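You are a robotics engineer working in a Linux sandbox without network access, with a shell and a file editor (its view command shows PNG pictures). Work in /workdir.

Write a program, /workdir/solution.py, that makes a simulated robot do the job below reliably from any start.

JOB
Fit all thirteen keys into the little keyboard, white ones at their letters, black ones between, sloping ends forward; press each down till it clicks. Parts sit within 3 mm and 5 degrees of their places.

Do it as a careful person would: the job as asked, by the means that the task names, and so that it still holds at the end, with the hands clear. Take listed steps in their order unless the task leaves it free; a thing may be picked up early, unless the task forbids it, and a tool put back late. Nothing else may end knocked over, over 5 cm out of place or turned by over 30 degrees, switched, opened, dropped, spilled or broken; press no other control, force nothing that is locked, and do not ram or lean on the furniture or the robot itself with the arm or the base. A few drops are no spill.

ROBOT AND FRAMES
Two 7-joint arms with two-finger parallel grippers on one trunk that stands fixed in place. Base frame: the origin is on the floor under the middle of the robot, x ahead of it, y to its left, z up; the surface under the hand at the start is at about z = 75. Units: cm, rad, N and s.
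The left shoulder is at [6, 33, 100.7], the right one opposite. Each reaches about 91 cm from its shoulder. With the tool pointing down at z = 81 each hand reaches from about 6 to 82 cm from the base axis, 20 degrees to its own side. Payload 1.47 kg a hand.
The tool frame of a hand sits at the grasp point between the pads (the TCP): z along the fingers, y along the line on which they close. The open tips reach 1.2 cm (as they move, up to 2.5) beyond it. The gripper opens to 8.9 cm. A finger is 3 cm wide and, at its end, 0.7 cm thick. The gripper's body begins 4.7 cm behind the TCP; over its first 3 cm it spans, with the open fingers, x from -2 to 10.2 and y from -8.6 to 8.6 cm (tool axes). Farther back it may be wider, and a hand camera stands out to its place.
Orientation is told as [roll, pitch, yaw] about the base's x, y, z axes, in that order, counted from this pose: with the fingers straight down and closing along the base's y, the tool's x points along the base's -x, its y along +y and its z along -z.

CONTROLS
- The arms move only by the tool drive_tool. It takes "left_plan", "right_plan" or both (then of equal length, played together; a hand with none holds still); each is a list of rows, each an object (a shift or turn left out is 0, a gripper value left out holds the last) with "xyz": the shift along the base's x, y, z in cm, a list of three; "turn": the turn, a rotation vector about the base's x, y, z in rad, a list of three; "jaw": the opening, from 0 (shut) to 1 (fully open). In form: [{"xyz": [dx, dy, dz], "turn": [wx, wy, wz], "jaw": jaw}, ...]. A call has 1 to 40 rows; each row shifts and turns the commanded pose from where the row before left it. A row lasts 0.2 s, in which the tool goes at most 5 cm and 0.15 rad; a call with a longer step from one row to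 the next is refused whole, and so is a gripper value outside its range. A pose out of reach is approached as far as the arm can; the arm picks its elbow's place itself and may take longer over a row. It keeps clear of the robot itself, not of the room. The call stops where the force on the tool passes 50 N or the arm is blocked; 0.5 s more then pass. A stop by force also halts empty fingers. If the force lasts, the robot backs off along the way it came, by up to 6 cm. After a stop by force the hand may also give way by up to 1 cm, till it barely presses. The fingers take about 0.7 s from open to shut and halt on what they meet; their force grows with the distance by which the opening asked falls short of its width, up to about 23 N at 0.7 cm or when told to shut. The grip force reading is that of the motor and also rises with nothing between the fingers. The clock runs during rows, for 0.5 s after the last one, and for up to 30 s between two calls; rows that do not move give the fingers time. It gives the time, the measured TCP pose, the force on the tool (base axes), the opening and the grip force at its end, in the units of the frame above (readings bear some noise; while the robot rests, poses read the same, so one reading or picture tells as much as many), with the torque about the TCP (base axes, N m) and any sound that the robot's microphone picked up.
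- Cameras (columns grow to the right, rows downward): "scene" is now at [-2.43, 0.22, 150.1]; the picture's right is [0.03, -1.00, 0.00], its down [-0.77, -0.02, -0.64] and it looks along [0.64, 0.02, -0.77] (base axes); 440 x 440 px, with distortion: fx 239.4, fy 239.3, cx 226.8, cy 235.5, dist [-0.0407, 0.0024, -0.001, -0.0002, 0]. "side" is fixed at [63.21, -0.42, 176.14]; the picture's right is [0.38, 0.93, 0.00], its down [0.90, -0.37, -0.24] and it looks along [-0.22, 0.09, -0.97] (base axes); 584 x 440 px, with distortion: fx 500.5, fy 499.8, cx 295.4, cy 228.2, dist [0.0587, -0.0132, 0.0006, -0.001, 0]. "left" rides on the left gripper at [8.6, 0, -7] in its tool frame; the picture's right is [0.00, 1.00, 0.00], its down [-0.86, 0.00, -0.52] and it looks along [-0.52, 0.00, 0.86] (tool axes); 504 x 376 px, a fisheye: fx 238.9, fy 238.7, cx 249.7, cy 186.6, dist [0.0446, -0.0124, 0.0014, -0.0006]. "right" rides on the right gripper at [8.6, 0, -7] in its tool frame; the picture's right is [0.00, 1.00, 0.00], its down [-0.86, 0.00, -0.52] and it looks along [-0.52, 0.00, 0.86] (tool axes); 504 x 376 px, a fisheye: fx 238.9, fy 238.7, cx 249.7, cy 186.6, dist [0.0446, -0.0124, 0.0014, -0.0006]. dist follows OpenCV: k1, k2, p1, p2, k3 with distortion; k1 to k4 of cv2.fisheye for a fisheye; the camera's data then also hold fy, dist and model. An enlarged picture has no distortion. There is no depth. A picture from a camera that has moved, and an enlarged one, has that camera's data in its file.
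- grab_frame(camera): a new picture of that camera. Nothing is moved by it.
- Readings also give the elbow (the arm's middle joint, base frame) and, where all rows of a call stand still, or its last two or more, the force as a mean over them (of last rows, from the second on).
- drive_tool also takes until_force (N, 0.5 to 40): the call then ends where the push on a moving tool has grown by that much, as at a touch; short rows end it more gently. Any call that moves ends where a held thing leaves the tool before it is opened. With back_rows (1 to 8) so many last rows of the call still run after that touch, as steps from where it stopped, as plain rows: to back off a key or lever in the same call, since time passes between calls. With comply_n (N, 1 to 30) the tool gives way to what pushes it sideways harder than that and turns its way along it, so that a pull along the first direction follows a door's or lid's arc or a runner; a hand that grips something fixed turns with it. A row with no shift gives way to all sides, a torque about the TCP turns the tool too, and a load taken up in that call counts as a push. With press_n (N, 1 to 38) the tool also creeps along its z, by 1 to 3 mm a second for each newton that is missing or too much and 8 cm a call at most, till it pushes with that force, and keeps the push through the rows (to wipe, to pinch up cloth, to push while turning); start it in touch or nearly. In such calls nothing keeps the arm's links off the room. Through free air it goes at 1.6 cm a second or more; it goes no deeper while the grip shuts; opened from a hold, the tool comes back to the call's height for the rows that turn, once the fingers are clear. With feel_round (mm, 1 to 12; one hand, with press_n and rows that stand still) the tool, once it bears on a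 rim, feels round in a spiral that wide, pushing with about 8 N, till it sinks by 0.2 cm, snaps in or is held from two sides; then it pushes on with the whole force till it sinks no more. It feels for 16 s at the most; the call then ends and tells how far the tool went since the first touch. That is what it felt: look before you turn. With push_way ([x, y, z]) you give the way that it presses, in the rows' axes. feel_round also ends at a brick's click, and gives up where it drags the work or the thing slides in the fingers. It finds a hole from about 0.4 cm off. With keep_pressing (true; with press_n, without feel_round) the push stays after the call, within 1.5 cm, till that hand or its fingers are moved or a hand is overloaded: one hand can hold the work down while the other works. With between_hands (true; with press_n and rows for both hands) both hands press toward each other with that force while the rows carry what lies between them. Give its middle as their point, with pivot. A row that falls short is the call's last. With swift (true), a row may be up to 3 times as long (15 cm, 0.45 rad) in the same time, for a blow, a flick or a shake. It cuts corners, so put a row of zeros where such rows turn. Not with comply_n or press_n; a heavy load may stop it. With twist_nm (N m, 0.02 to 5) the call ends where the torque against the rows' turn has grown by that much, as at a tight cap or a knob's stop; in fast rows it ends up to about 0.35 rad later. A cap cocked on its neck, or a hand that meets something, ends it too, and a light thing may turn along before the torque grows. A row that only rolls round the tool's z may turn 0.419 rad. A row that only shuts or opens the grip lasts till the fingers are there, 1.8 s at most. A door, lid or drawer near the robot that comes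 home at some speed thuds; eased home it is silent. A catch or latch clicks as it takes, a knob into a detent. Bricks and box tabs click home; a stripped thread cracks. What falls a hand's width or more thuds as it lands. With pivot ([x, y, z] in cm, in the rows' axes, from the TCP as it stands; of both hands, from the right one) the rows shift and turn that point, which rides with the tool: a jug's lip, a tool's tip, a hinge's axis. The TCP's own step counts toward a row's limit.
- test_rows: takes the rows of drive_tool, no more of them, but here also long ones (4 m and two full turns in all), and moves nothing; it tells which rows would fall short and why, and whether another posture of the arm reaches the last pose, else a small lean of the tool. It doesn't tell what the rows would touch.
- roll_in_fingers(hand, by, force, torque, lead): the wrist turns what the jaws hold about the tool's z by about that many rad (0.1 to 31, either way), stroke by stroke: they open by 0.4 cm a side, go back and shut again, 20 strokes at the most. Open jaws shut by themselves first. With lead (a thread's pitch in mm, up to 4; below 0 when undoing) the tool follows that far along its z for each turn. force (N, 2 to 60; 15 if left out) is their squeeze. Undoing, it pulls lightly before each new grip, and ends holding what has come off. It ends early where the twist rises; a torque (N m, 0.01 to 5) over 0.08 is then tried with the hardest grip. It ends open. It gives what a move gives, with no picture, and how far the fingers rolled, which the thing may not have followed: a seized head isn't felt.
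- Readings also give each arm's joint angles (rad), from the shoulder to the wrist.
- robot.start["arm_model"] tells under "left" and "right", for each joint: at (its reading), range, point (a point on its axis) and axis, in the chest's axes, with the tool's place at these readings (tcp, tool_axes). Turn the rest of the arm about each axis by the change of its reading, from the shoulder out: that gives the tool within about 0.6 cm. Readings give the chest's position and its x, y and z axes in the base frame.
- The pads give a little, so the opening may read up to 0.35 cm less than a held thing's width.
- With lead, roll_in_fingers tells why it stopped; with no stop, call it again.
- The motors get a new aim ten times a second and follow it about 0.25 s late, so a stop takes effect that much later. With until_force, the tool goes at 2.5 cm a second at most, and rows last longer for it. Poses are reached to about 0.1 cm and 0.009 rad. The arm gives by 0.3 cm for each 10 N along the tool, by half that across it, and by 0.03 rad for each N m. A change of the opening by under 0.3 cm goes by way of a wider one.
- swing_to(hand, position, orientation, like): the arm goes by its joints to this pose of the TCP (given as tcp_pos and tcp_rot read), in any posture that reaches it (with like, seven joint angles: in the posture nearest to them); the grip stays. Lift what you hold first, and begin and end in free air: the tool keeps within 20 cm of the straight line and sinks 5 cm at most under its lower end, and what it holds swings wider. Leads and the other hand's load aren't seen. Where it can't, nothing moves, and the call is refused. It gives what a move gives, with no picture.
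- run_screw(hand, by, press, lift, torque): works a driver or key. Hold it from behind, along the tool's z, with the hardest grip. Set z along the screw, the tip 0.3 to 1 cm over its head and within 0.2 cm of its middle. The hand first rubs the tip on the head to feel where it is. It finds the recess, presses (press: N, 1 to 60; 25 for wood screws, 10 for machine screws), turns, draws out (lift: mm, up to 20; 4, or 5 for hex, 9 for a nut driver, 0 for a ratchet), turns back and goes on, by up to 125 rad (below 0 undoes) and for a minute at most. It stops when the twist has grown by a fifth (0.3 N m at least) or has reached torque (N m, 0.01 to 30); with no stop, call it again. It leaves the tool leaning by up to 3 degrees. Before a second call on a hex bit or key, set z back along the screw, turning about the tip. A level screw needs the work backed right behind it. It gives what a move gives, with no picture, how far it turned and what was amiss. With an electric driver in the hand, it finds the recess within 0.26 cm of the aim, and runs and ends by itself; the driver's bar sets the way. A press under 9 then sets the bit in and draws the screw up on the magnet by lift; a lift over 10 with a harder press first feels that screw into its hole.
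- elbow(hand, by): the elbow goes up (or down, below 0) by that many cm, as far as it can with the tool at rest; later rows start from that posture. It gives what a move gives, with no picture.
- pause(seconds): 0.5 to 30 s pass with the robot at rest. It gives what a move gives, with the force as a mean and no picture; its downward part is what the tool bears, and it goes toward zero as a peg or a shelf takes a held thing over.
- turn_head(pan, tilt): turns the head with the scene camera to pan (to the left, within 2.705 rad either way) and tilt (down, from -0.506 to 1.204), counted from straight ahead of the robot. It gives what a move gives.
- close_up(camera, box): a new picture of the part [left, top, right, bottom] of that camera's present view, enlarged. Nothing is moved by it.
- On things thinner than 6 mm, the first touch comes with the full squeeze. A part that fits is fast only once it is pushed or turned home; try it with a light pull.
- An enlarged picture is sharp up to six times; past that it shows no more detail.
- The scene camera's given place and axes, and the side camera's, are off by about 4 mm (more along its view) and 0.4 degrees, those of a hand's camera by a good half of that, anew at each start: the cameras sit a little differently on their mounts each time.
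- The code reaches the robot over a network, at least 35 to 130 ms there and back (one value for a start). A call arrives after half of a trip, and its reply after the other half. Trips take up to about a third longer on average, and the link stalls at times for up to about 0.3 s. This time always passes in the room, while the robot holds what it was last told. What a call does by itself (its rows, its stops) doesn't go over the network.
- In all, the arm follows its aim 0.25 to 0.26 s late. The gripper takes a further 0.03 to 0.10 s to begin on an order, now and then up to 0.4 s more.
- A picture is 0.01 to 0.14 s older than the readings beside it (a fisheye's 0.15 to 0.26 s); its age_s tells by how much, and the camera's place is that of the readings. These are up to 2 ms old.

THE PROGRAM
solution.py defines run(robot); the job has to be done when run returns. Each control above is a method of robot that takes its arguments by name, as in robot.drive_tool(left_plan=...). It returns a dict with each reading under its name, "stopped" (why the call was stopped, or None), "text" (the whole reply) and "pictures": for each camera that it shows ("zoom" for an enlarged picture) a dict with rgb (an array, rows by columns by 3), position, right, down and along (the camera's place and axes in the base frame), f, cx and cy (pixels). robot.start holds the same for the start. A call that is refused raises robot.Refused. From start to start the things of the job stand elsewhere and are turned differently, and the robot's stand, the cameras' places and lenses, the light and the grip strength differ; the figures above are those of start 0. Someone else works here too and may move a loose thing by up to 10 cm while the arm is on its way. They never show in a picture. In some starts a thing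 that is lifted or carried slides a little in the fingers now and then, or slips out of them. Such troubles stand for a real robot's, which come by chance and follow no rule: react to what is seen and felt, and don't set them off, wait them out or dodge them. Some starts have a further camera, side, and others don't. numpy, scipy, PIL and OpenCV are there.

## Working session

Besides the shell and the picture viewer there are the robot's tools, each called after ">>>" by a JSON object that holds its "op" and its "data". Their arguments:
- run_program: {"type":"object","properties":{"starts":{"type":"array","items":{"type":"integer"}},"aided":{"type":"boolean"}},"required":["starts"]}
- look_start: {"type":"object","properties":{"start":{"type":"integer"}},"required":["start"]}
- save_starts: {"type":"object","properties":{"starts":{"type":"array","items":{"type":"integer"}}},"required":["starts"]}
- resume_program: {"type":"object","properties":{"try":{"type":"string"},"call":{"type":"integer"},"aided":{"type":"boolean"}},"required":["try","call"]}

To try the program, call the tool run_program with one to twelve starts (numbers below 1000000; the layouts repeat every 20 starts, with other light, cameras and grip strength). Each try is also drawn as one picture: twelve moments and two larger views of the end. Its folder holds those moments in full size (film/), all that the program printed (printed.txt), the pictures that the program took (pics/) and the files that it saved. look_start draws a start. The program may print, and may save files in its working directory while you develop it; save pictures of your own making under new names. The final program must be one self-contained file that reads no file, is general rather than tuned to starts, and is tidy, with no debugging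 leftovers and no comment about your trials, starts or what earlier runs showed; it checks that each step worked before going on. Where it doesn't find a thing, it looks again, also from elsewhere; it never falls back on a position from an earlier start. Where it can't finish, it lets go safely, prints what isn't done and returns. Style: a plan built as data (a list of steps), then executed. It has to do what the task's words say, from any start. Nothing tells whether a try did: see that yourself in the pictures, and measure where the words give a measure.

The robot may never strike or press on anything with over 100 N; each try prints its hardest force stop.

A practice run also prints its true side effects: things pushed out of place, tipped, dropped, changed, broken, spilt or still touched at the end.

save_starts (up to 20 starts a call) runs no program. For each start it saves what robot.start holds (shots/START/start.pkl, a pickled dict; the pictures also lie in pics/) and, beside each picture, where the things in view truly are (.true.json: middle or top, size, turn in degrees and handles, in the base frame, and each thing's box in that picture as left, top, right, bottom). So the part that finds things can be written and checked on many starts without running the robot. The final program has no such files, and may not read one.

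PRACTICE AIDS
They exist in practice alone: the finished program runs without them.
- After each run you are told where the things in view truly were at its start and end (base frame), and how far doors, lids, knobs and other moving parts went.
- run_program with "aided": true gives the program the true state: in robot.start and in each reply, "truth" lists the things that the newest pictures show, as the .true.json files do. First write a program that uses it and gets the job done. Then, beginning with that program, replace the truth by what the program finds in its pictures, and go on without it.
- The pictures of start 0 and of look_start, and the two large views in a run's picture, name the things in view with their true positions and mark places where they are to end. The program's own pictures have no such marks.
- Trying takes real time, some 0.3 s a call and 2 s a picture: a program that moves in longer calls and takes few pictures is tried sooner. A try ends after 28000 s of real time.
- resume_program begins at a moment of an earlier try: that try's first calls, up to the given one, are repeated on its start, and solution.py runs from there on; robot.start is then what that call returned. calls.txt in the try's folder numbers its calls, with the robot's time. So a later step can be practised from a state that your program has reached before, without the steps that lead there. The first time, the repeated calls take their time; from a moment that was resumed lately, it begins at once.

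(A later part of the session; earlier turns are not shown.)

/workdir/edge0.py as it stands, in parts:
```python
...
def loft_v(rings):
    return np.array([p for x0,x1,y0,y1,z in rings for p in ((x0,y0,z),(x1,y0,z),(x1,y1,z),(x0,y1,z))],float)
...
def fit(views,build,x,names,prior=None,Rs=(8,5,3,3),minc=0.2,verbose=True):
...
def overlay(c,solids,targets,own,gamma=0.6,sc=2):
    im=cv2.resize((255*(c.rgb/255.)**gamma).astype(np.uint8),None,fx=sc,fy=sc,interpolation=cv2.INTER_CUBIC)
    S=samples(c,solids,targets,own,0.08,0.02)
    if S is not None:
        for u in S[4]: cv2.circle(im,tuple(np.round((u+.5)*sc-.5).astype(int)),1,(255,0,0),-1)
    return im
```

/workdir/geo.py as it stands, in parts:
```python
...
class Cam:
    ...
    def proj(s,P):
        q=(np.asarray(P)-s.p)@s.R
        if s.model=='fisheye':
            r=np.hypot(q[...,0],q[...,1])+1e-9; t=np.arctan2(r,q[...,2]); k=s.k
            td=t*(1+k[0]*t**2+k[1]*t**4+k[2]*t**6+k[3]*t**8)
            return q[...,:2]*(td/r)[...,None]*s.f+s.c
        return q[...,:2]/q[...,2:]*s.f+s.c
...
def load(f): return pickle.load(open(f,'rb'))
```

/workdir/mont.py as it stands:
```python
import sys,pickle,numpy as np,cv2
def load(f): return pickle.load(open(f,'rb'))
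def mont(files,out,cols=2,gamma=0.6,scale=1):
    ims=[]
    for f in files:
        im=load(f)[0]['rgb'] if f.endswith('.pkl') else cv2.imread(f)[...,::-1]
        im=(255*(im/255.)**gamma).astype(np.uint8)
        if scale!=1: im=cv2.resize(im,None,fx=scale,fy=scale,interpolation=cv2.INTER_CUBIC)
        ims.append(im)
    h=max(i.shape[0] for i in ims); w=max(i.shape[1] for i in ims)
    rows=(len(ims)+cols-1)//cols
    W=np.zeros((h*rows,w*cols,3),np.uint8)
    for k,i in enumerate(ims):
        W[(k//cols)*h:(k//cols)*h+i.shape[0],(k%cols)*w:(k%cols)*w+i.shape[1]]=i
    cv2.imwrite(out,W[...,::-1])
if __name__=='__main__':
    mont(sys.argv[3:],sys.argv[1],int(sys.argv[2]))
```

```bash
cd /workdir; R=$(ls -d runs/* | tail -1); echo $R; cut -c1-260 $R/printed.txt
```

```text
runs/005_start0
q0 3.7 [49.75, -0.24, 85.92] [0.0, 0.0, 0.0] [-0.9, -0.3, -0.6] [0.0, 0.0, -0.02] 8.88 []
x [49.86, -0.15, 86.03] [0.0, 0.0, 0.0] [1.34, 0.51, -0.798, 1.854, 0.44, 0.963, -2.793]
x [49.95, -0.12, 86.03] [0.0, 0.0, 0.0] [1.337, 0.513, -0.796, 1.848, 0.442, 0.965, -2.794]
x [49.96, -0.13, 85.93] [0.0, 0.0, 0.0] [1.337, 0.515, -0.796, 1.85, 0.442, 0.963, -2.794]
x [50.07, -0.04, 85.89] [0.0, 0.0, 0.0] [1.333, 0.518, -0.792, 1.843, 0.443, 0.965, -2.794]
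x [50.06, -0.04, 85.9] [0.0, 0.0, 0.0] [1.333, 0.518, -0.792, 1.843, 0.443, 0.965, -2.794]
x [50.06, -0.04, 85.9] [0.0, 0.0, 0.0] [1.333, 0.518, -0.792, 1.843, 0.443, 0.965, -2.794]
x [50.14, -0.01, 85.91] [0.0, 0.0, 0.0] [1.33, 0.52, -0.791, 1.84, 0.445, 0.967, -2.796]
x [50.14, -0.02, 85.91] [0.0, 0.0, 0.0] [1.33, 0.52, -0.792, 1.84, 0.445, 0.967, -2.796]
x [50.14, -0.02, 85.91] [0.0, 0.0, 0.0] [1.33, 0.52, -0.792, 1.84, 0.445, 0.967, -2.796]
x [50.14, -0.02, 85.91] [0.0, 0.0, 0.0] [1.33, 0.52, -0.792, 1.84, 0.445, 0.967, -2.796]
y [50.26, -0.02, 86.01] [0.0, 0.0, 0.0] [1.328, 0.522, -0.791, 1.836, 0.443, 0.97, -2.796]
y [50.25, -0.03, 86.01] [0.0, 0.0, 0.0] [1.328, 0.522, -0.791, 1.836, 0.443, 0.97, -2.796]
y [50.12, 0.07, 86.0] [0.0, 0.0, 0.0] [1.33, 0.52, -0.791, 1.836, 0.443, 0.97, -2.793]
y [50.24, 0.09, 86.03] [0.0, 0.0, 0.0] [1.326, 0.524, -0.789, 1.833, 0.443, 0.972, -2.794]
y [50.25, 0.19, 85.99] [0.0, 0.0, 0.0] [1.326, 0.525, -0.789, 1.831, 0.445, 0.972, -2.793]
y [50.25, 0.19, 86.0] [0.0, 0.0, 0.0] [1.326, 0.525, -0.789, 1.831, 0.445, 0.972, -2.793]
y [50.25, 0.19, 86.0] [0.0, 0.0, 0.0] [1.326, 0.525, -0.789, 1.831, 0.445, 0.972, -2.793]
y [50.25, 0.19, 86.0] [0.0, 0.0, 0.0] [1.326, 0.525, -0.789, 1.831, 0.445, 0.972, -2.793]
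y [50.25, 0.19, 86.0] [0.0, 0.0, 0.0] [1.326, 0.525, -0.789, 1.831, 0.445, 0.972, -2.793]
y [50.24, 0.29, 86.0] [0.0, 0.0, 0.0] [1.326, 0.527, -0.787, 1.827, 0.445, 0.974, -2.791]
z [50.24, 0.28, 86.01] [0.0, 0.0, 0.0] [1.326, 0.527, -0.787, 1.827, 0.445, 0.974, -2.791]
z [50.24, 0.28, 86.01] [0.0, 0.0, 0.0] [1.326, 0.527, -0.787, 1.827, 0.445, 0.974, -2.791]
z [50.22, 0.24, 86.04] [0.0, 0.0, 0.0] [1.326, 0.524, -0.787, 1.829, 0.443, 0.974, -2.791]
z [50.24, 0.14, 86.17] [0.0, 0.0, 0.0] [1.326, 0.52, -0.789, 1.831, 0.442, 0.974, -2.791]
z [50.12, 0.13, 86.13] [0.0, 0.0, 0.0] [1.33, 0.518, -0.789, 1.834, 0.44, 0.972, -2.789]
z [50.12, 0.13, 86.13] [0.0, 0.0, 0.0] [1.33, 0.518, -0.789, 1.834, 0.44, 0.972, -2.789]
z [50.12, 0.13, 86.13] [0.0, 0.0, 0.0] [1.33, 0.518, -0.789, 1.834, 0.44, 0.972, -2.789]
z [50.12, 0.13, 86.13] [0.0, 0.0, 0.0] [1.33, 0.518, -0.789, 1.834, 0.44, 0.972, -2.789]
z [50.12, 0.13, 86.13] [0.0, 0.0, 0.0] [1.33, 0.518, -0.789, 1.834, 0.44, 0.972, -2.789]
z [50.12, 0.13, 86.13] [0.0, 0.0, 0.0] [1.33, 0.518, -0.789, 1.834, 0.44, 0.972, -2.789]
rz [50.22, 0.15, 86.14] [0.0, 0.0, 0.0] [1.326, 0.52, -0.787, 1.831, 0.44, 0.974, -2.791]
rz [50.11, 0.25, 86.15] [0.0, 0.0, 0.0] [1.328, 0.52, -0.787, 1.833, 0.44, 0.974, -2.787]
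rz [50.11, 0.25, 86.15] [0.0, 0.0, -0.009] [1.33, 0.52, -0.789, 1.833, 0.44, 0.974, -2.78]
rz [50.11, 0.25, 86.15] [0.0, 0.0, -0.009] [1.33, 0.52, -0.789, 1.833, 0.44, 0.974, -2.78]
rz [50.17, 0.28, 86.21] [0.0, 0.0, -0.009] [1.328, 0.52, -0.787, 1.829, 0.44, 0.976, -2.779]
rz [50.18, 0.27, 86.22] [0.0, 0.0, -0.009] [1.328, 0.52, -0.787, 1.829, 0.44, 0.976, -2.779]
rz [50.15, 0.16, 86.21] [0.0, 0.0, -0.009] [1.328, 0.518, -0.789, 1.833, 0.438, 0.974, -2.78]
rz [50.15, 0.16, 86.21] [0.0, 0.0, -0.018] [1.33, 0.518, -0.789, 1.833, 0.44, 0.974, -2.772]
rx [50.15, 0.16, 86.21] [0.0, 0.0, -0.018] [1.33, 0.518, -0.789, 1.833, 0.44, 0.974, -2.772]
rx [50.09, 0.15, 86.23] [0.0, 0.0, -0.018] [1.33, 0.517, -0.789, 1.834, 0.438, 0.974, -2.772]
rx [50.15, 0.05, 86.26] [-0.009, 0.0, -0.017] [1.33, 0.52, -0.791, 1.829, 0.431, 0.981, -2.765]
rx [50.15, 0.07, 86.28] [-0.009, 0.0, -0.017] [1.332, 0.518, -0.791, 1.829, 0.429, 0.981, -2.765]
rx [50.11, 0.18, 86.26] [-0.009, 0.0, -0.017] [1.33, 0.52, -0.791, 1.827, 0.431, 0.981, -2.763]
rx [50.22, 0.17, 86.17] [-0.009, 0.0, -0.017] [1.326, 0.525, -0.787, 1.824, 0.433, 0.981, -2.766]
rx [50.22, 0.16, 86.18] [-0.009, 0.0, -0.017] [1.326, 0.525, -0.787, 1.824, 0.433, 0.981, -2.766]
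rx [50.13, 0.2, 86.17] [-0.018, 0.0, -0.017] [1.332, 0.527, -0.789, 1.822, 0.424, 0.984, -2.758]
down 66.3 [44.73, -13.33, 79.41] [0.007, -0.007, 0.037] [0.9, 0.8, -0.2] [0.0, -0.02, -0.01] 2.96 []
grip 67.4 [44.73, -13.33, 79.42] [0.007, -0.007, 0.037] [0.2, 0.3, 0.2] [0.01, -0.01, -0.02] 1.32 []
hover 74.7 [49.4, 6.11, 83.14] [-0.006, -0.004, 0.003] [-0.1, -0.7, 0.1] [0.02, 0.02, -0.01] 1.32 []
  h=1.62 75.9 [49.51, 6.12, 83.04] [-0.006, -0.004, 0.003] [-0.2, 0.9, -0.7] [0.03, 0.0, 0.0] 1.32 []
  h=1.52 76.8 [49.39, 6.13, 82.94] [-0.006, -0.004, 0.003] [-0.6, 0.4, 0.4] [0.0, -0.01, -0.03] 1.32 []
  h=1.43 77.8 [49.39, 6.03, 82.85] [-0.006, -0.004, 0.003] [0.1, 1.0, 0.3] [-0.01, 0.0, -0.03] 1.32 []
  h=1.31 78.7 [49.39, 6.03, 82.73] [-0.006, -0.004, 0.003] [0.3, -0.5, -0.3] [0.0, -0.01, 0.01] 1.32 []
  h=1.21 79.7 [49.5, 6.03, 82.63] [-0.006, -0.004, 0.003] [-0.1, -0.5, -0.3] [0.0, -0.02, 0.0] 1.32 []
  h=1.11 80.6 [49.42, 5.98, 82.53] [-0.004, -0.004, 0.001] [-0.1, 1.0, 0.0] [-0.02, 0.03, 0.01] 1.32 []
  h=1.04 81.5 [49.42, 6.02, 82.46] [-0.004, -0.004, 0.001] [0.1, 0.1, 1.2] [-0.01, 0.01, -0.03] 1.32 []
  h=0.96 82.5 [49.43, 6.04, 82.38] [-0.004, -0.002, 0.001] [0.9, 2.4, 0.9] [0.05, 0.05, -0.07] 1.32 []
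  h=0.87 83.4 [49.41, 6.03, 82.29] [-0.002, -0.003, 0.0] [0.2, 2.7, 0.1] [0.08, 0.01, -0.11] 1.32 []
  h=0.82 84.4 [49.41, 6.03, 82.24] [0.0, -0.003, 0.0] [0.2, 2.6, 0.7] [0.11, 0.04, -0.12] 1.32 []
  h=0.65 85.3 [49.42, 6.01, 82.07] [0.0, -0.003, 0.0] [0.1, 2.6, 1.2] [0.1, -0.01, -0.1] 1.32 []
open 86.5 [49.42, 5.94, 82.08] [-0.009, -0.003, 0.0] [-0.8, 0.0, -0.1] [-0.01, -0.01, 0.02] 1.84 []
touch h=0.22 93.1 [48.8, 6.01, 82.27] [-0.009, -0.003, 0.0] [-1.0, -0.3, 1.0] [0.03, -0.03, 0.01] 0.0 ['stopped in row 13 (right hand): the force on the tool changed by as much as was asked; the commanded pose now ']
  h=0.21 94.2 [48.81, 6.02, 82.26] [-0.009, -0.003, 0.002] [0.6, 0.7, 2.3] [0.02, 0.02, -0.04] 0.0 []
  h=0.20 95.4 [48.81, 5.99, 82.25] [-0.007, -0.003, 0.002] [0.0, -0.2, 4.9] [0.05, 0.04, 0.01] 0.0 []
  h=0.20 96.5 [48.8, 6.02, 82.25] [-0.007, -0.005, 0.0] [-0.4, 0.4, 5.5] [0.04, -0.03, -0.03] 0.0 []
  h=0.19 97.7 [48.8, 6.0, 82.24] [-0.005, -0.006, 0.0] [-0.1, -0.4, 6.7] [0.05, 0.04, 0.01] 0.0 []
  h=0.18 98.8 [48.82, 6.01, 82.23] [-0.005, -0.004, 0.002] [-2.9, -1.0, 8.9] [-0.01, 0.12, -0.03] 0.0 []
  h=0.18 100.0 [48.83, 6.01, 82.23] [-0.002, -0.002, 0.002] [-3.0, -1.6, 9.6] [-0.01, 0.08, 0.02] 0.0 []
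  h=0.08 101.1 [48.8, 6.0, 82.13] [-0.002, -0.002, 0.002] [-3.1, -2.4, 11.6] [-0.01, 0.18, 0.01] 0.0 ['heard: snap']
  h=0.08 102.3 [48.81, 6.0, 82.13] [-0.002, -0.002, 0.002] [-3.7, -1.6, 12.8] [-0.06, 0.18, 0.01] 0.0 []
  h=0.08 103.4 [48.81, 6.0, 82.13] [-0.002, -0.002, 0.002] [-4.1, -2.8, 12.6] [-0.07, 0.19, 0.05] 0.0 []
  h=0.08 104.5 [48.82, 6.0, 82.13] [-0.002, 0.0, 0.002] [-6.2, -3.6, 16.1] [-0.1, 0.24, 0.03] 0.0 []
  h=0.08 105.9 [48.82, 6.01, 82.13] [-0.002, 0.0, 0.002] [-5.8, -4.1, 17.6] [-0.11, 0.2, 0.05] 0.0 []
  h=0.08 107.0 [48.83, 6.01, 82.13] [-0.002, 0.0, 0.002] [-7.4, -4.1, 20.2] [-0.12, 0.25, 0.04] 0.0 []
  h=0.07 108.2 [48.83, 6.02, 82.12] [-0.002, -0.002, 0.002] [-7.4, -6.0, 21.3] [-0.12, 0.32, 0.06] 0.0 []
  h=0.07 109.3 [48.84, 6.03, 82.12] [-0.002, 0.0, 0.002] [-9.5, -7.0, 24.8] [-0.21, 0.34, 0.07] 0.0 []
  h=0.07 110.5 [48.84, 6.04, 82.12] [-0.003, 0.0, 0.002] [-7.2, -7.6, 23.9] [-0.22, 0.29, 0.1] 0.0 []
  h=0.07 111.6 [48.84, 6.04, 82.12] [-0.002, -0.002, 0.002] [-7.6, -7.7, 24.2] [-0.19, 0.32, 0.09] 0.0 []
  h=0.07 112.8 [48.85, 6.05, 82.12] [-0.002, 0.0, 0.002] [-8.5, -8.6, 27.4] [-0.22, 0.35, 0.06] 0.0 []
  h=0.07 113.9 [48.85, 6.05, 82.12] [0.0, -0.002, 0.002] [-10.1, -8.9, 29.2] [-0.19, 0.41, 0.05] 0.0 []
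down 120.9 [58.59, -14.43, 79.81] [0.004, 0.002, -0.07] [-0.1, -0.3, -0.3] [-0.01, -0.01, 0.0] 3.01 []
grip 122.1 [58.59, -14.42, 79.82] [0.004, 0.0, -0.07] [-0.1, -1.0, 0.1] [0.0, 0.02, -0.01] 1.25 []
hover 128.3 [50.85, 7.51, 83.54] [0.0, -0.002, 0.0] [-0.2, -0.4, -1.2] [0.0, -0.01, 0.03] 1.25 []
  h=1.61 129.4 [50.75, 7.49, 83.43] [0.0, -0.003, 0.0] [0.9, -0.7, -0.4] [-0.03, -0.08, 0.04] 1.25 []
  h=1.62 130.4 [50.75, 7.51, 83.44] [0.0, -0.003, 0.0] [0.4, -0.3, -0.1] [-0.03, -0.04, 0.04] 1.25 []
  h=1.48 131.3 [50.75, 7.56, 83.3] [0.0, -0.002, 0.0] [2.5, 0.4, -0.4] [0.0, -0.04, -0.02] 1.25 []
  h=1.38 132.2 [50.75, 7.6, 83.2] [0.0, 0.0, 0.0] [3.3, 0.4, 1.4] [-0.01, 0.0, 0.0] 1.25 []
  h=1.23 133.2 [50.75, 7.62, 83.05] [0.0, 0.0, 0.0] [2.4, -0.7, 0.9] [-0.03, -0.07, 0.05] 1.25 []
  h=1.15 134.1 [50.75, 7.61, 82.97] [0.0, 0.0, 0.0] [2.8, 0.5, 1.7] [0.01, -0.06, 0.01] 1.25 []
  h=1.15 135.1 [50.75, 7.61, 82.97] [0.0, 0.0, 0.0] [2.7, 0.5, 0.8] [0.02, -0.09, 0.03] 1.25 []
  h=1.07 136.0 [50.75, 7.6, 82.89] [0.0, 0.0, 0.0] [2.6, -0.7, 1.5] [-0.02, -0.07, 0.03] 1.25 []
  h=1.02 137.0 [50.75, 7.58, 82.84] [0.001, -0.002, 0.0] [4.0, 1.1, 1.2] [0.03, -0.13, 0.02] 1.25 []
  h=0.83 137.9 [50.8, 7.54, 82.65] [0.001, -0.002, 0.0] [4.2, 0.9, 1.5] [-0.01, -0.16, -0.03] 1.25 []
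  h=0.57 138.9 [50.8, 7.58, 82.39] [0.0, -0.002, 0.0] [3.3, -0.3, 0.7] [0.01, -0.11, -0.01] 1.25 []
  h=0.42 139.8 [50.8, 7.59, 82.24] [0.0, 0.0, 0.0] [2.1, -0.1, 0.8] [-0.02, -0.08, -0.02] 1.25 []
  h=0.38 140.8 [50.81, 7.59, 82.2] [-0.002, 0.0, 0.0] [2.2, -1.0, 2.8] [-0.05, -0.05, -0.02] 1.25 []
  h=0.38 141.7 [50.81, 7.59, 82.2] [-0.002, 0.0, 0.0] [1.8, -1.4, 2.8] [-0.06, -0.06, 0.0] 1.25 []
  h=0.38 142.7 [50.81, 7.59, 82.2] [-0.002, 0.0, 0.0] [2.4, -0.8, 1.6] [-0.09, -0.07, -0.01] 1.25 []
  h=0.38 143.6 [50.8, 7.58, 82.2] [0.001, -0.002, 0.0] [3.3, 0.9, 4.5] [-0.03, -0.08, -0.01] 1.25 []
  h=0.38 144.6 [50.8, 7.58, 82.2] [0.0, 0.0, 0.0] [2.1, -0.7, 6.1] [-0.07, -0.06, -0.01] 1.25 []
open 146.1 [50.8, 7.58, 82.21] [-0.002, 0.001, 0.0] [0.1, 0.1, 0.5] [0.0, -0.01, -0.07] 1.88 []
touch h=0.20 152.9 [50.7, 7.53, 83.35] [-0.002, 0.001, 0.0] [-1.0, 0.8, 0.7] [0.01, 0.01, -0.01] 0.0 ['stopped in row 13 (right hand): the force on the tool changed by as much as was asked; the commanded pose now ']
  h=0.20 154.1 [50.72, 7.54, 83.35] [-0.002, 0.001, 0.0] [0.5, -0.5, 1.7] [0.0, 0.04, -0.01] 0.0 []
  h=0.19 155.2 [50.72, 7.52, 83.34] [0.0, 0.001, 0.0] [0.2, 1.5, 3.9] [0.05, 0.01, 0.06] 0.0 []
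  h=0.18 156.4 [50.74, 7.56, 83.33] [-0.002, 0.001, 0.0] [-0.7, -0.5, 4.5] [-0.03, 0.04, -0.02] 0.0 []
  h=0.20 157.5 [50.78, 7.6, 83.35] [-0.002, 0.001, 0.0] [-2.1, -1.6, 7.1] [-0.04, 0.1, -0.01] 0.0 []
  h=0.20 158.7 [50.76, 7.58, 83.35] [0.0, 0.0, 0.0] [-1.0, 0.3, 7.6] [-0.02, 0.05, 0.0] 0.0 []
  h=0.10 159.8 [50.75, 7.56, 83.25] [0.0, 0.001, 0.0] [-3.6, -2.5, 9.4] [-0.06, 0.05, 0.01] 0.0 ['heard: snap']
  h=0.10 161.0 [50.75, 7.56, 83.25] [0.002, 0.002, 0.0] [-4.6, -2.2, 11.0] [-0.07, 0.07, 0.0] 0.0 []
  h=0.10 162.1 [50.76, 7.56, 83.25] [0.0, 0.002, 0.0] [-5.8, -3.8, 13.8] [-0.09, 0.17, 0.01] 0.0 []
  h=0.10 163.2 [50.76, 7.56, 83.25] [0.002, 0.002, 0.0] [-5.1, -2.7, 13.3] [-0.07, 0.11, -0.01] 0.0 []
  h=0.10 164.4 [50.76, 7.56, 83.25] [0.002, 0.0, 0.0] [-3.7, -3.2, 13.1] [-0.03, 0.11, -0.01] 0.0 []
  h=0.10 165.5 [50.76, 7.56, 83.25] [0.002, 0.0, 0.0] [-4.6, -2.8, 16.0] [-0.07, 0.12, 0.02] 0.0 []
  h=0.10 166.7 [50.77, 7.56, 83.25] [0.002, 0.0, 0.0] [-4.6, -3.7, 16.9] [-0.07, 0.17, 0.03] 0.0 []
  h=0.10 167.8 [50.77, 7.57, 83.25] [0.003, 0.0, 0.0] [-4.9, -3.2, 19.2] [-0.11, 0.18, -0.02] 0.0 []
  h=0.09 169.0 [50.78, 7.58, 83.24] [0.003, 0.0, 0.0] [-5.0, -4.2, 18.9] [-0.11, 0.21, 0.0] 0.0 []
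  h=0.09 170.2 [50.79, 7.58, 83.24] [0.002, 0.002, 0.0] [-8.5, -5.9, 21.1] [-0.15, 0.22, 0.0] 0.0 []
  h=0.09 171.3 [50.79, 7.59, 83.24] [0.002, 0.0, 0.0] [-7.6, -7.4, 22.3] [-0.17, 0.23, 0.06] 0.0 []
  h=0.09 172.5 [50.8, 7.6, 83.24] [0.002, 0.0, 0.0] [-8.8, -7.4, 25.0] [-0.2, 0.2, 0.05] 0.0 []
  h=0.09 173.6 [50.8, 7.6, 83.24] [0.003, 0.0, 0.0] [-7.8, -6.6, 25.5] [-0.18, 0.24, 0.01] 0.0 []
```

```bash
cd /workdir; R=runs/005_start0; python3 mont.py view/a.png 4 $R/b?.pkl $R/E_hov.pkl $R/E_hov0.pkl $R/E_hov1.pkl $R/E_rel.pkl $R/K_hov.pkl $R/K_hov0.pkl $R/K_hov1.pkl $R/K_done.pkl
```

```text
(no output)
```

View /workdir/view/a.png

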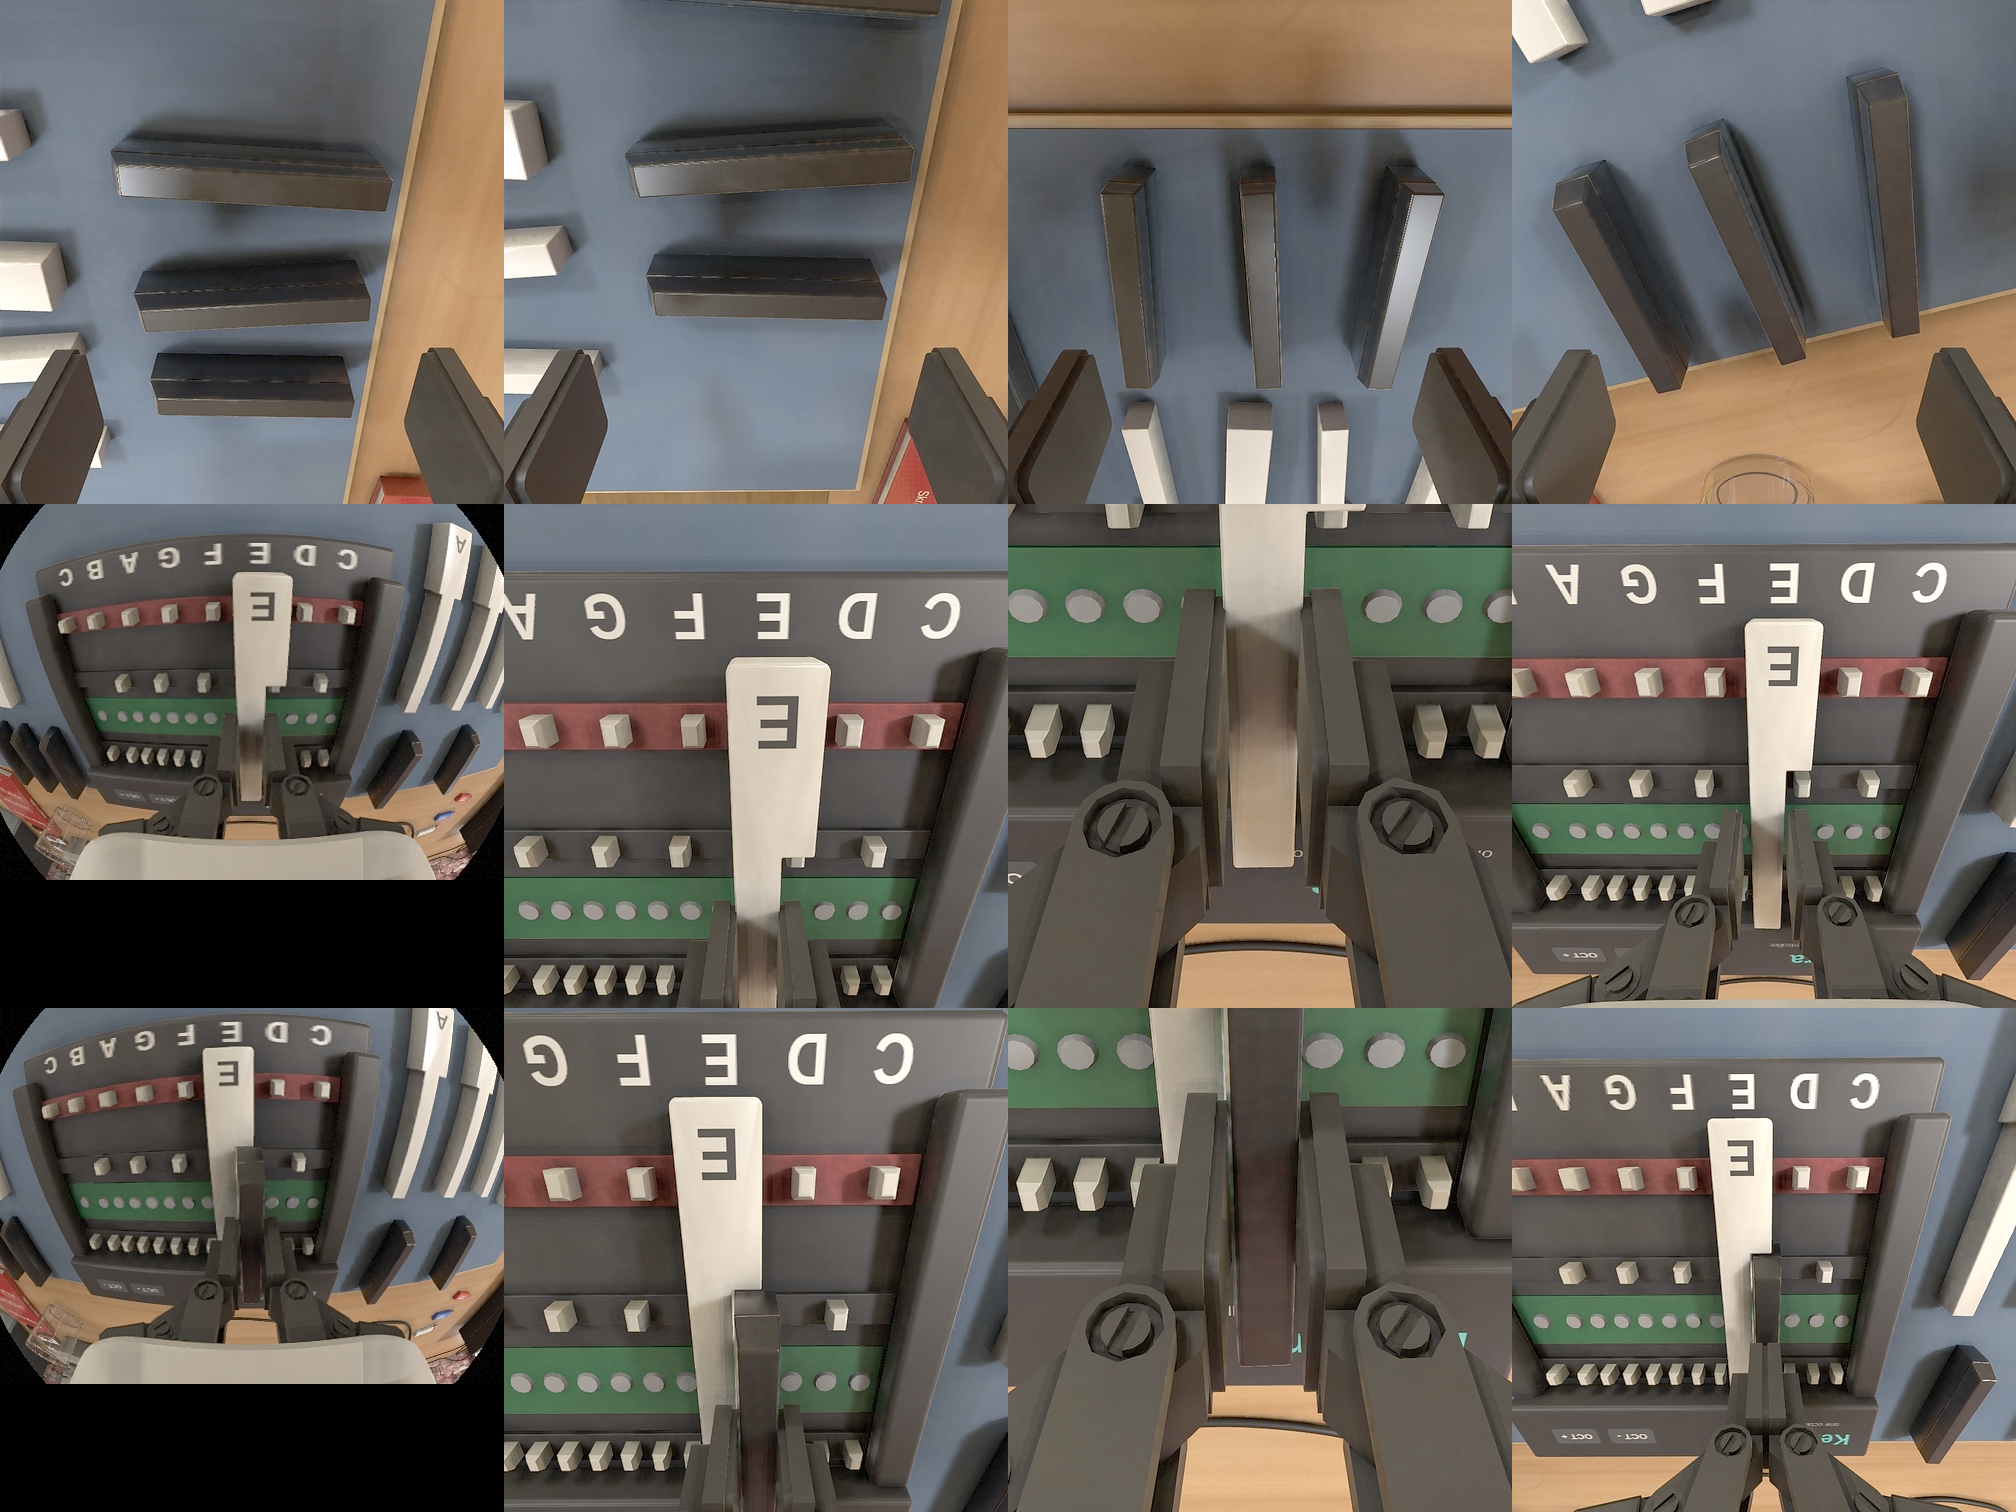

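```bash
cd /workdir; cat > fitb.py <<'E'
from edge0 import *
fix=np.load('fix0.npy')
cams=[Cam(load(f)[0],fix) for f in sorted(glob.glob('runs/005_start0/b?.pkl'))+['runs/003_start0/bk_top0.pkl']]
def place(V,x,y,yaw,z=75.8):
    c,s=np.cos(yaw),np.sin(yaw); return np.c_[x+c*V[:,0]-s*V[:,1],y+s*V[:,0]+c*V[:,1],z+V[:,2]]
names='z0 w L hm H wt sf sr x1 y1 a1 x2 y2 a2 x3 y3 a3'.split()
def build(x,k):
    z0,w,L,hm,H,wt,sf,sr=x[:8]
    V=loft_v([(-w/2,w/2,-L/2,L/2,0),(-w/2,w/2,-L/2,L/2,hm),(-wt/2,wt/2,-L/2+sf,L/2-sr,H)])
    return [place(V,*x[8+3*i:11+3*i],z0) for i in range(3)],range(3),range(3)
views=[(c,c.rgb[...,2].astype(np.float32),1) for c in cams]
x0=[75.8,1.22,9.05,1.9,2.9,1.0,0.5,0.0, 58.55,-14.45,np.radians(-94),58.55,-19.45,np.radians(-87),58.55,-24.45,np.radians(-92)]
x,d=fit(views,build,x0,names,Rs=(8,5,3,3,2),minc=0.08)
ims=[]
for k in range(4):
    im=overlay(cams[k],*build(x,k),gamma=0.5); ims.append(im[100:900,100:900])
cv2.imwrite('view/a.png',np.vstack([np.hstack(ims[:2]),np.hstack(ims[2:])])[...,::-1])
E
python3 fitb.py
```

```text
1893 mad px 0.37508300117372145 {'z0': 75.607, 'w': 1.217, 'L': 9.056, 'hm': 1.649, 'H': 2.865, 'wt': 1.029, 'sf': 0.513, 'sr': 0.007, 'x1': 58.528, 'y1': -14.447, 'a1': -1.64, 'x2': 58.537, 'y2': -19.417, 'a2': -1.518, 'x3': 58.544, 'y3': -24.434, 'a3': -1.603}
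```

View /workdir/view/a.png

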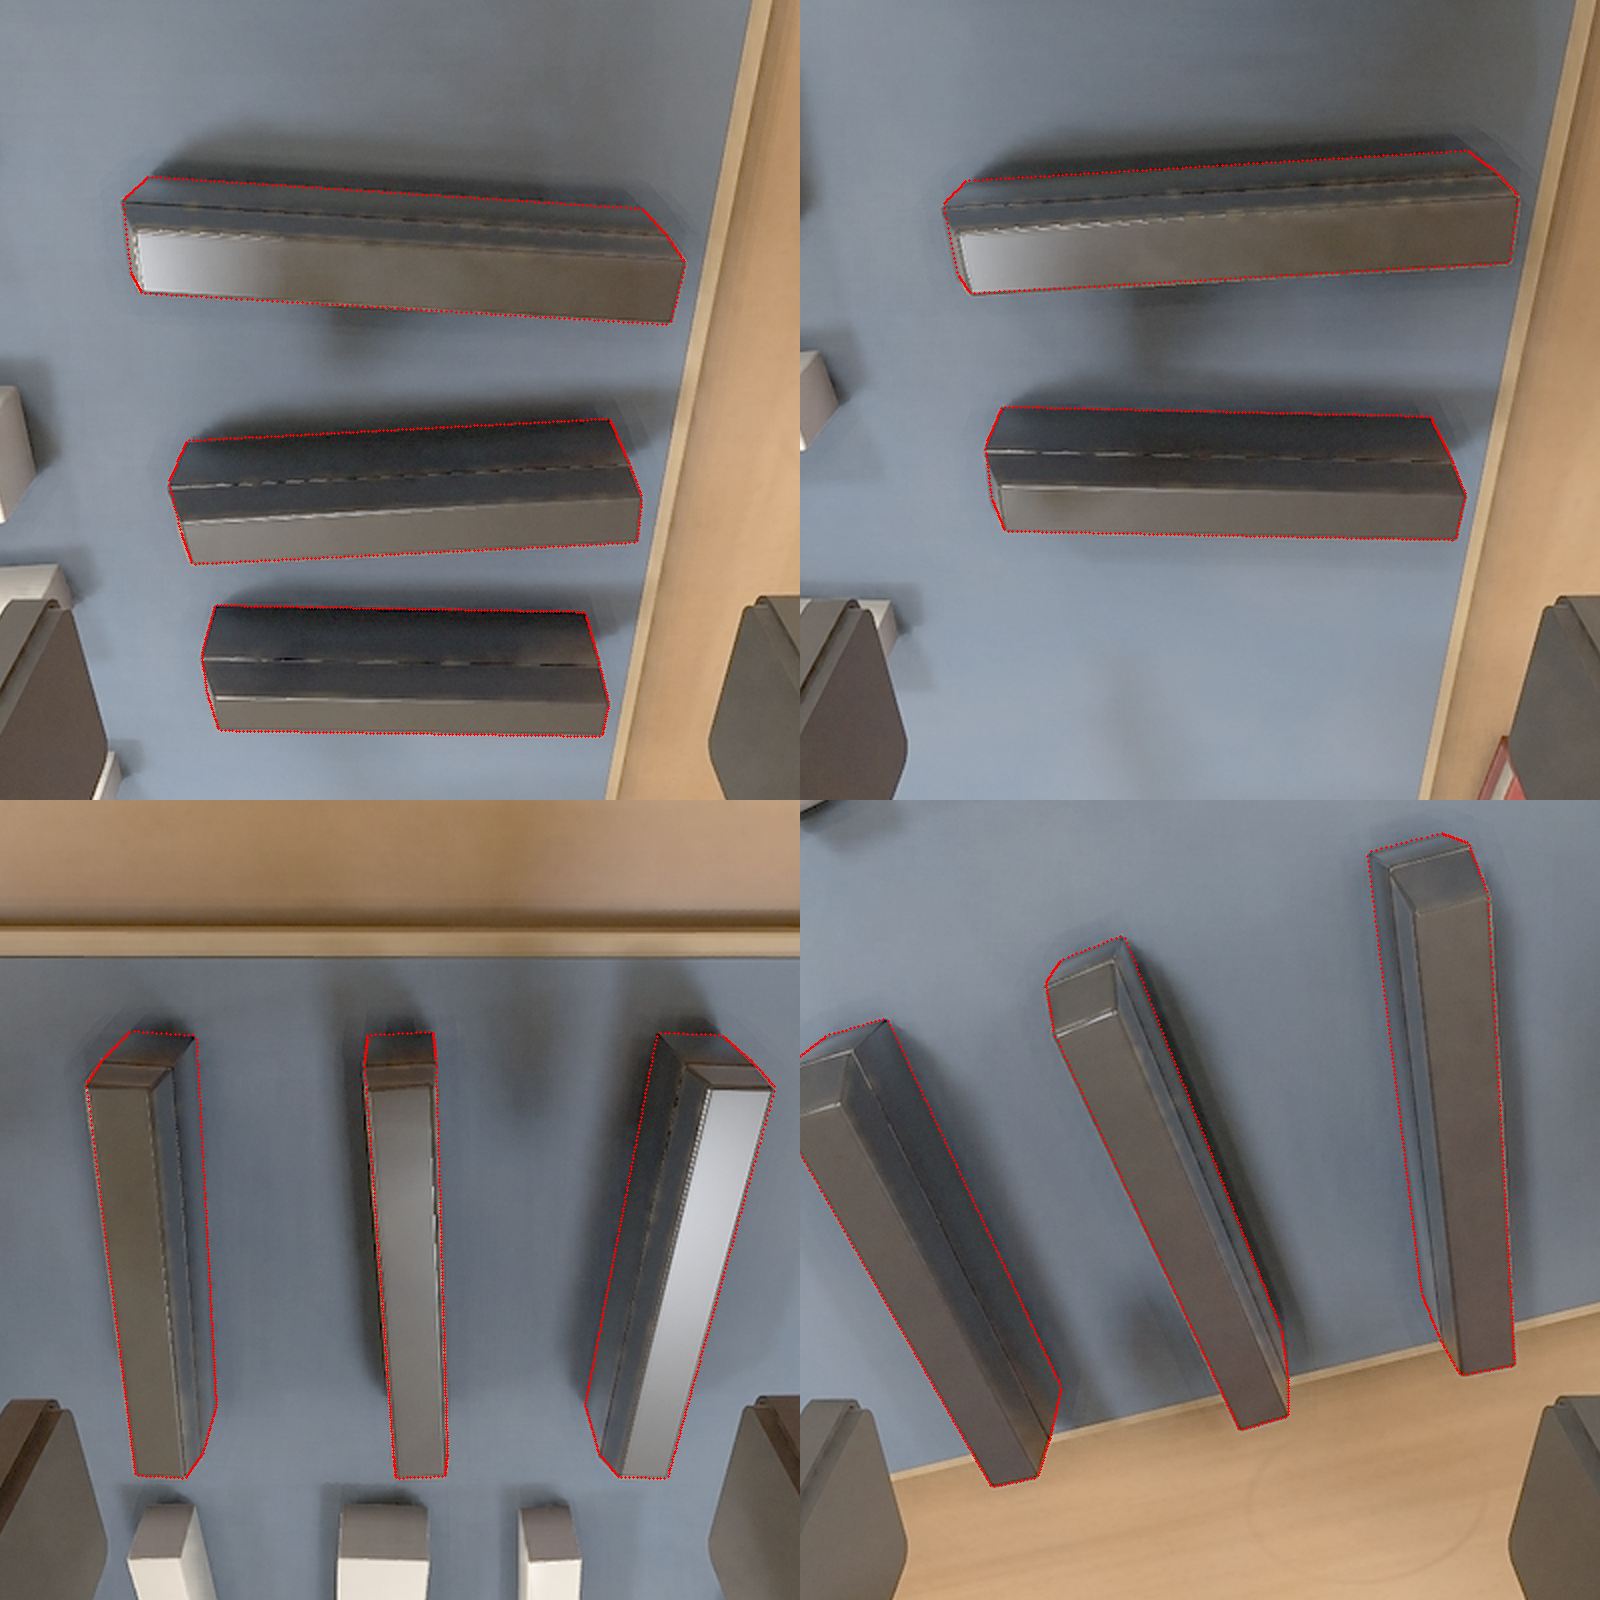

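```bash
cd /workdir; cat > letters.py <<'E'
from edge0 import *
fix=np.load('fix0.npy')
cams=[Cam(load(f)[0],fix) for f in sorted(glob.glob('runs/003_start0/kb_top_[01].pkl'))+sorted(glob.glob('runs/003_start0/kb_front_[01].pkl'))+sorted(glob.glob('runs/004_start0/v01_?.pkl'))]
SC=0.9973
def W(u,y,z):
    u=u*SC-0.074; v=(y-2)*SC-6.449; yaw=0.002
    return np.stack([49.8+np.sin(yaw)*u+v,3-(u-np.sin(yaw)*v),np.full_like(u,z)],-1)
res=0.01; out={}; tiles=[]
for i,nm in enumerate('CDEFGABC'):
    U,Y=np.meshgrid(np.arange(-0.8,0.8,res),np.arange(-0.13,-1.73,-res))
    acc=[]
    for c in cams:
        uv=c.proj(W(U+(i-3.5)*2.35,Y,77.485)).astype(np.float32)
        if uv.min()<1 or uv.max()>502: continue
        g=cv2.remap(c.rgb[...,1].astype(np.float32),uv[...,0],uv[...,1],cv2.INTER_CUBIC)
        lo,hi=np.percentile(g,[30,93]); acc.append(np.clip((g-lo)/(hi-lo),0,1))
    g=acc[0] if len(acc)==1 else acc[0]
    cen=[(round(float((a*U).sum()/a.sum()),3),round(float((a*Y).sum()/a.sum()),3)) for a in [(a>0.5)*1. for a in acc]]
    m=(g>0.5).astype(np.uint8)
    cs,h=cv2.findContours(m,cv2.RETR_CCOMP,cv2.CHAIN_APPROX_NONE)
    polys=[cv2.approxPolyDP(c,1.7,True)[:,0] for c in cs if len(c)>30]
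    ys,xs=np.nonzero(m)
    print(nm,cen,'bbox',U[0,xs.min()].round(2),U[0,xs.max()].round(2),Y[ys.max(),0].round(2),Y[ys.min(),0].round(2))
    P=[[(int(round(U[0,x]*100)),int(round((Y[y,0]+0.93)*100))) for x,y in p] for p in polys]
    print('   ',P)
    t=cv2.cvtColor(cv2.resize((g*200).astype(np.uint8),None,fx=2,fy=2),cv2.COLOR_GRAY2BGR); cv2.polylines(t,[p*2 for p in polys],True,(0,0,255)); tiles.append(t)
cv2.imwrite('view/a.png',np.vstack([np.hstack(tiles[:4]),np.hstack(tiles[4:])]))
E
python3 letters.py
```

```text
C [(-0.082, -0.923), (-0.084, -0.935), (-0.1, -0.93)] bbox -0.53 0.48 -1.46 -0.38
    [[(-21, 52), (-36, 44), (-46, 33), (-50, 24), (-53, 7), (-50, -22), (-39, -39), (-22, -50), (-9, -53), (12, -53), (28, -48), (43, -35), (48, -23), (29, -16), (23, -25), (11, -34), (-10, -34), (-21, -25), (-26, -17), (-26, 19), (-15, 33), (-2, 37), (13, 35), (24, 26), (27, 20), (45, 24), (48, 28), (41, 39), (25, 51), (-3, 55)]]
D [(-0.059, -0.925), (-0.067, -0.933), (-0.068, -0.928)] bbox -0.51 0.48 -1.47 -0.39
    [[(-49, 54), (-51, 52), (-51, -51), (-37, -54), (6, -53), (29, -43), (43, -26), (48, -11), (47, 18), (36, 38), (19, 50), (2, 54)], [(-23, 37), (-1, 36), (7, 33), (15, 27), (23, 10), (23, -8), (16, -24), (2, -35), (-24, -36), (-26, -34), (-26, 35)]]
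E [(-0.1, -0.935), (-0.101, -0.943), (-0.101, -0.928)] bbox -0.47 0.44 -1.47 -0.39
    [[(-46, 53), (-46, -53), (43, -53), (43, -37), (-19, -37), (-22, -34), (-22, -10), (-20, -8), (30, -8), (36, -6), (35, 9), (-20, 10), (-22, 12), (-22, 35), (-19, 37), (40, 37), (40, 53)]]
F [(-0.111, -0.849), (-0.115, -0.851), (-0.111, -0.849)] bbox -0.41 0.4 -1.47 -0.4
    [[(39, 53), (-40, 52), (-40, -53), (-18, -54), (-16, -52), (-17, -17), (-14, -14), (38, -13), (39, 1), (36, 3), (-14, 3), (-17, 6), (-17, 34), (-15, 36), (37, 36), (40, 38)]]
G [(-0.033, -0.948), (-0.034, -0.96), (-0.03, -0.95)] bbox -0.55 0.5 -1.47 -0.39
    [[(-14, 53), (-35, 45), (-51, 26), (-55, 8), (-55, -8), (-51, -26), (-34, -46), (-15, -53), (8, -54), (35, -46), (46, -39), (50, -33), (50, 2), (48, 3), (2, 2), (3, -13), (26, -14), (28, -16), (28, -27), (14, -35), (3, -37), (-12, -35), (-21, -29), (-28, -19), (-31, -8), (-31, 9), (-27, 22), (-16, 33), (-9, 36), (7, 36), (16, 32), (26, 21), (47, 28), (36, 43), (24, 50), (4, 54)]]
A [(-0.018, -0.983), (-0.021, -0.99), (-0.017, -0.98)] bbox -0.55 0.5 -1.47 -0.4
    [[(-15, 52), (-55, -52), (-50, -54), (-31, -53), (-20, -27), (17, -27), (20, -30), (27, -53), (49, -54), (50, -49), (14, 50), (10, 53)], [(-3, 31), (1, 27), (12, -4), (10, -10), (-14, -10), (-16, -8)]]
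B [(-0.037, -0.94), (-0.041, -0.949), (-0.036, -0.939)] bbox -0.48 0.49 -1.47 -0.4
    [[(-47, 52), (-47, -53), (17, -54), (39, -46), (49, -31), (49, -18), (41, -5), (27, 1), (42, 17), (42, 34), (37, 43), (28, 49), (17, 52)], [(-25, -11), (-22, -7), (14, -8), (23, -14), (26, -25), (20, -34), (13, -37), (-20, -38), (-24, -36)], [(-24, 34), (-22, 36), (13, 34), (19, 27), (19, 18), (8, 10), (-22, 10), (-24, 12)]]
C [(-0.084, -0.944), (-0.086, -0.938)] bbox -0.52 0.48 -1.48 -0.41
    [[(-25, 48), (-42, 35), (-51, 14), (-52, -9), (-44, -34), (-35, -44), (-17, -53), (14, -54), (28, -49), (41, -38), (48, -26), (36, -20), (27, -19), (25, -25), (14, -35), (2, -38), (-8, -37), (-16, -33), (-26, -21), (-29, -9), (-29, 8), (-21, 27), (-8, 35), (11, 34), (20, 29), (27, 19), (45, 23), (44, 31), (31, 45), (15, 51), (-9, 52)]]
```

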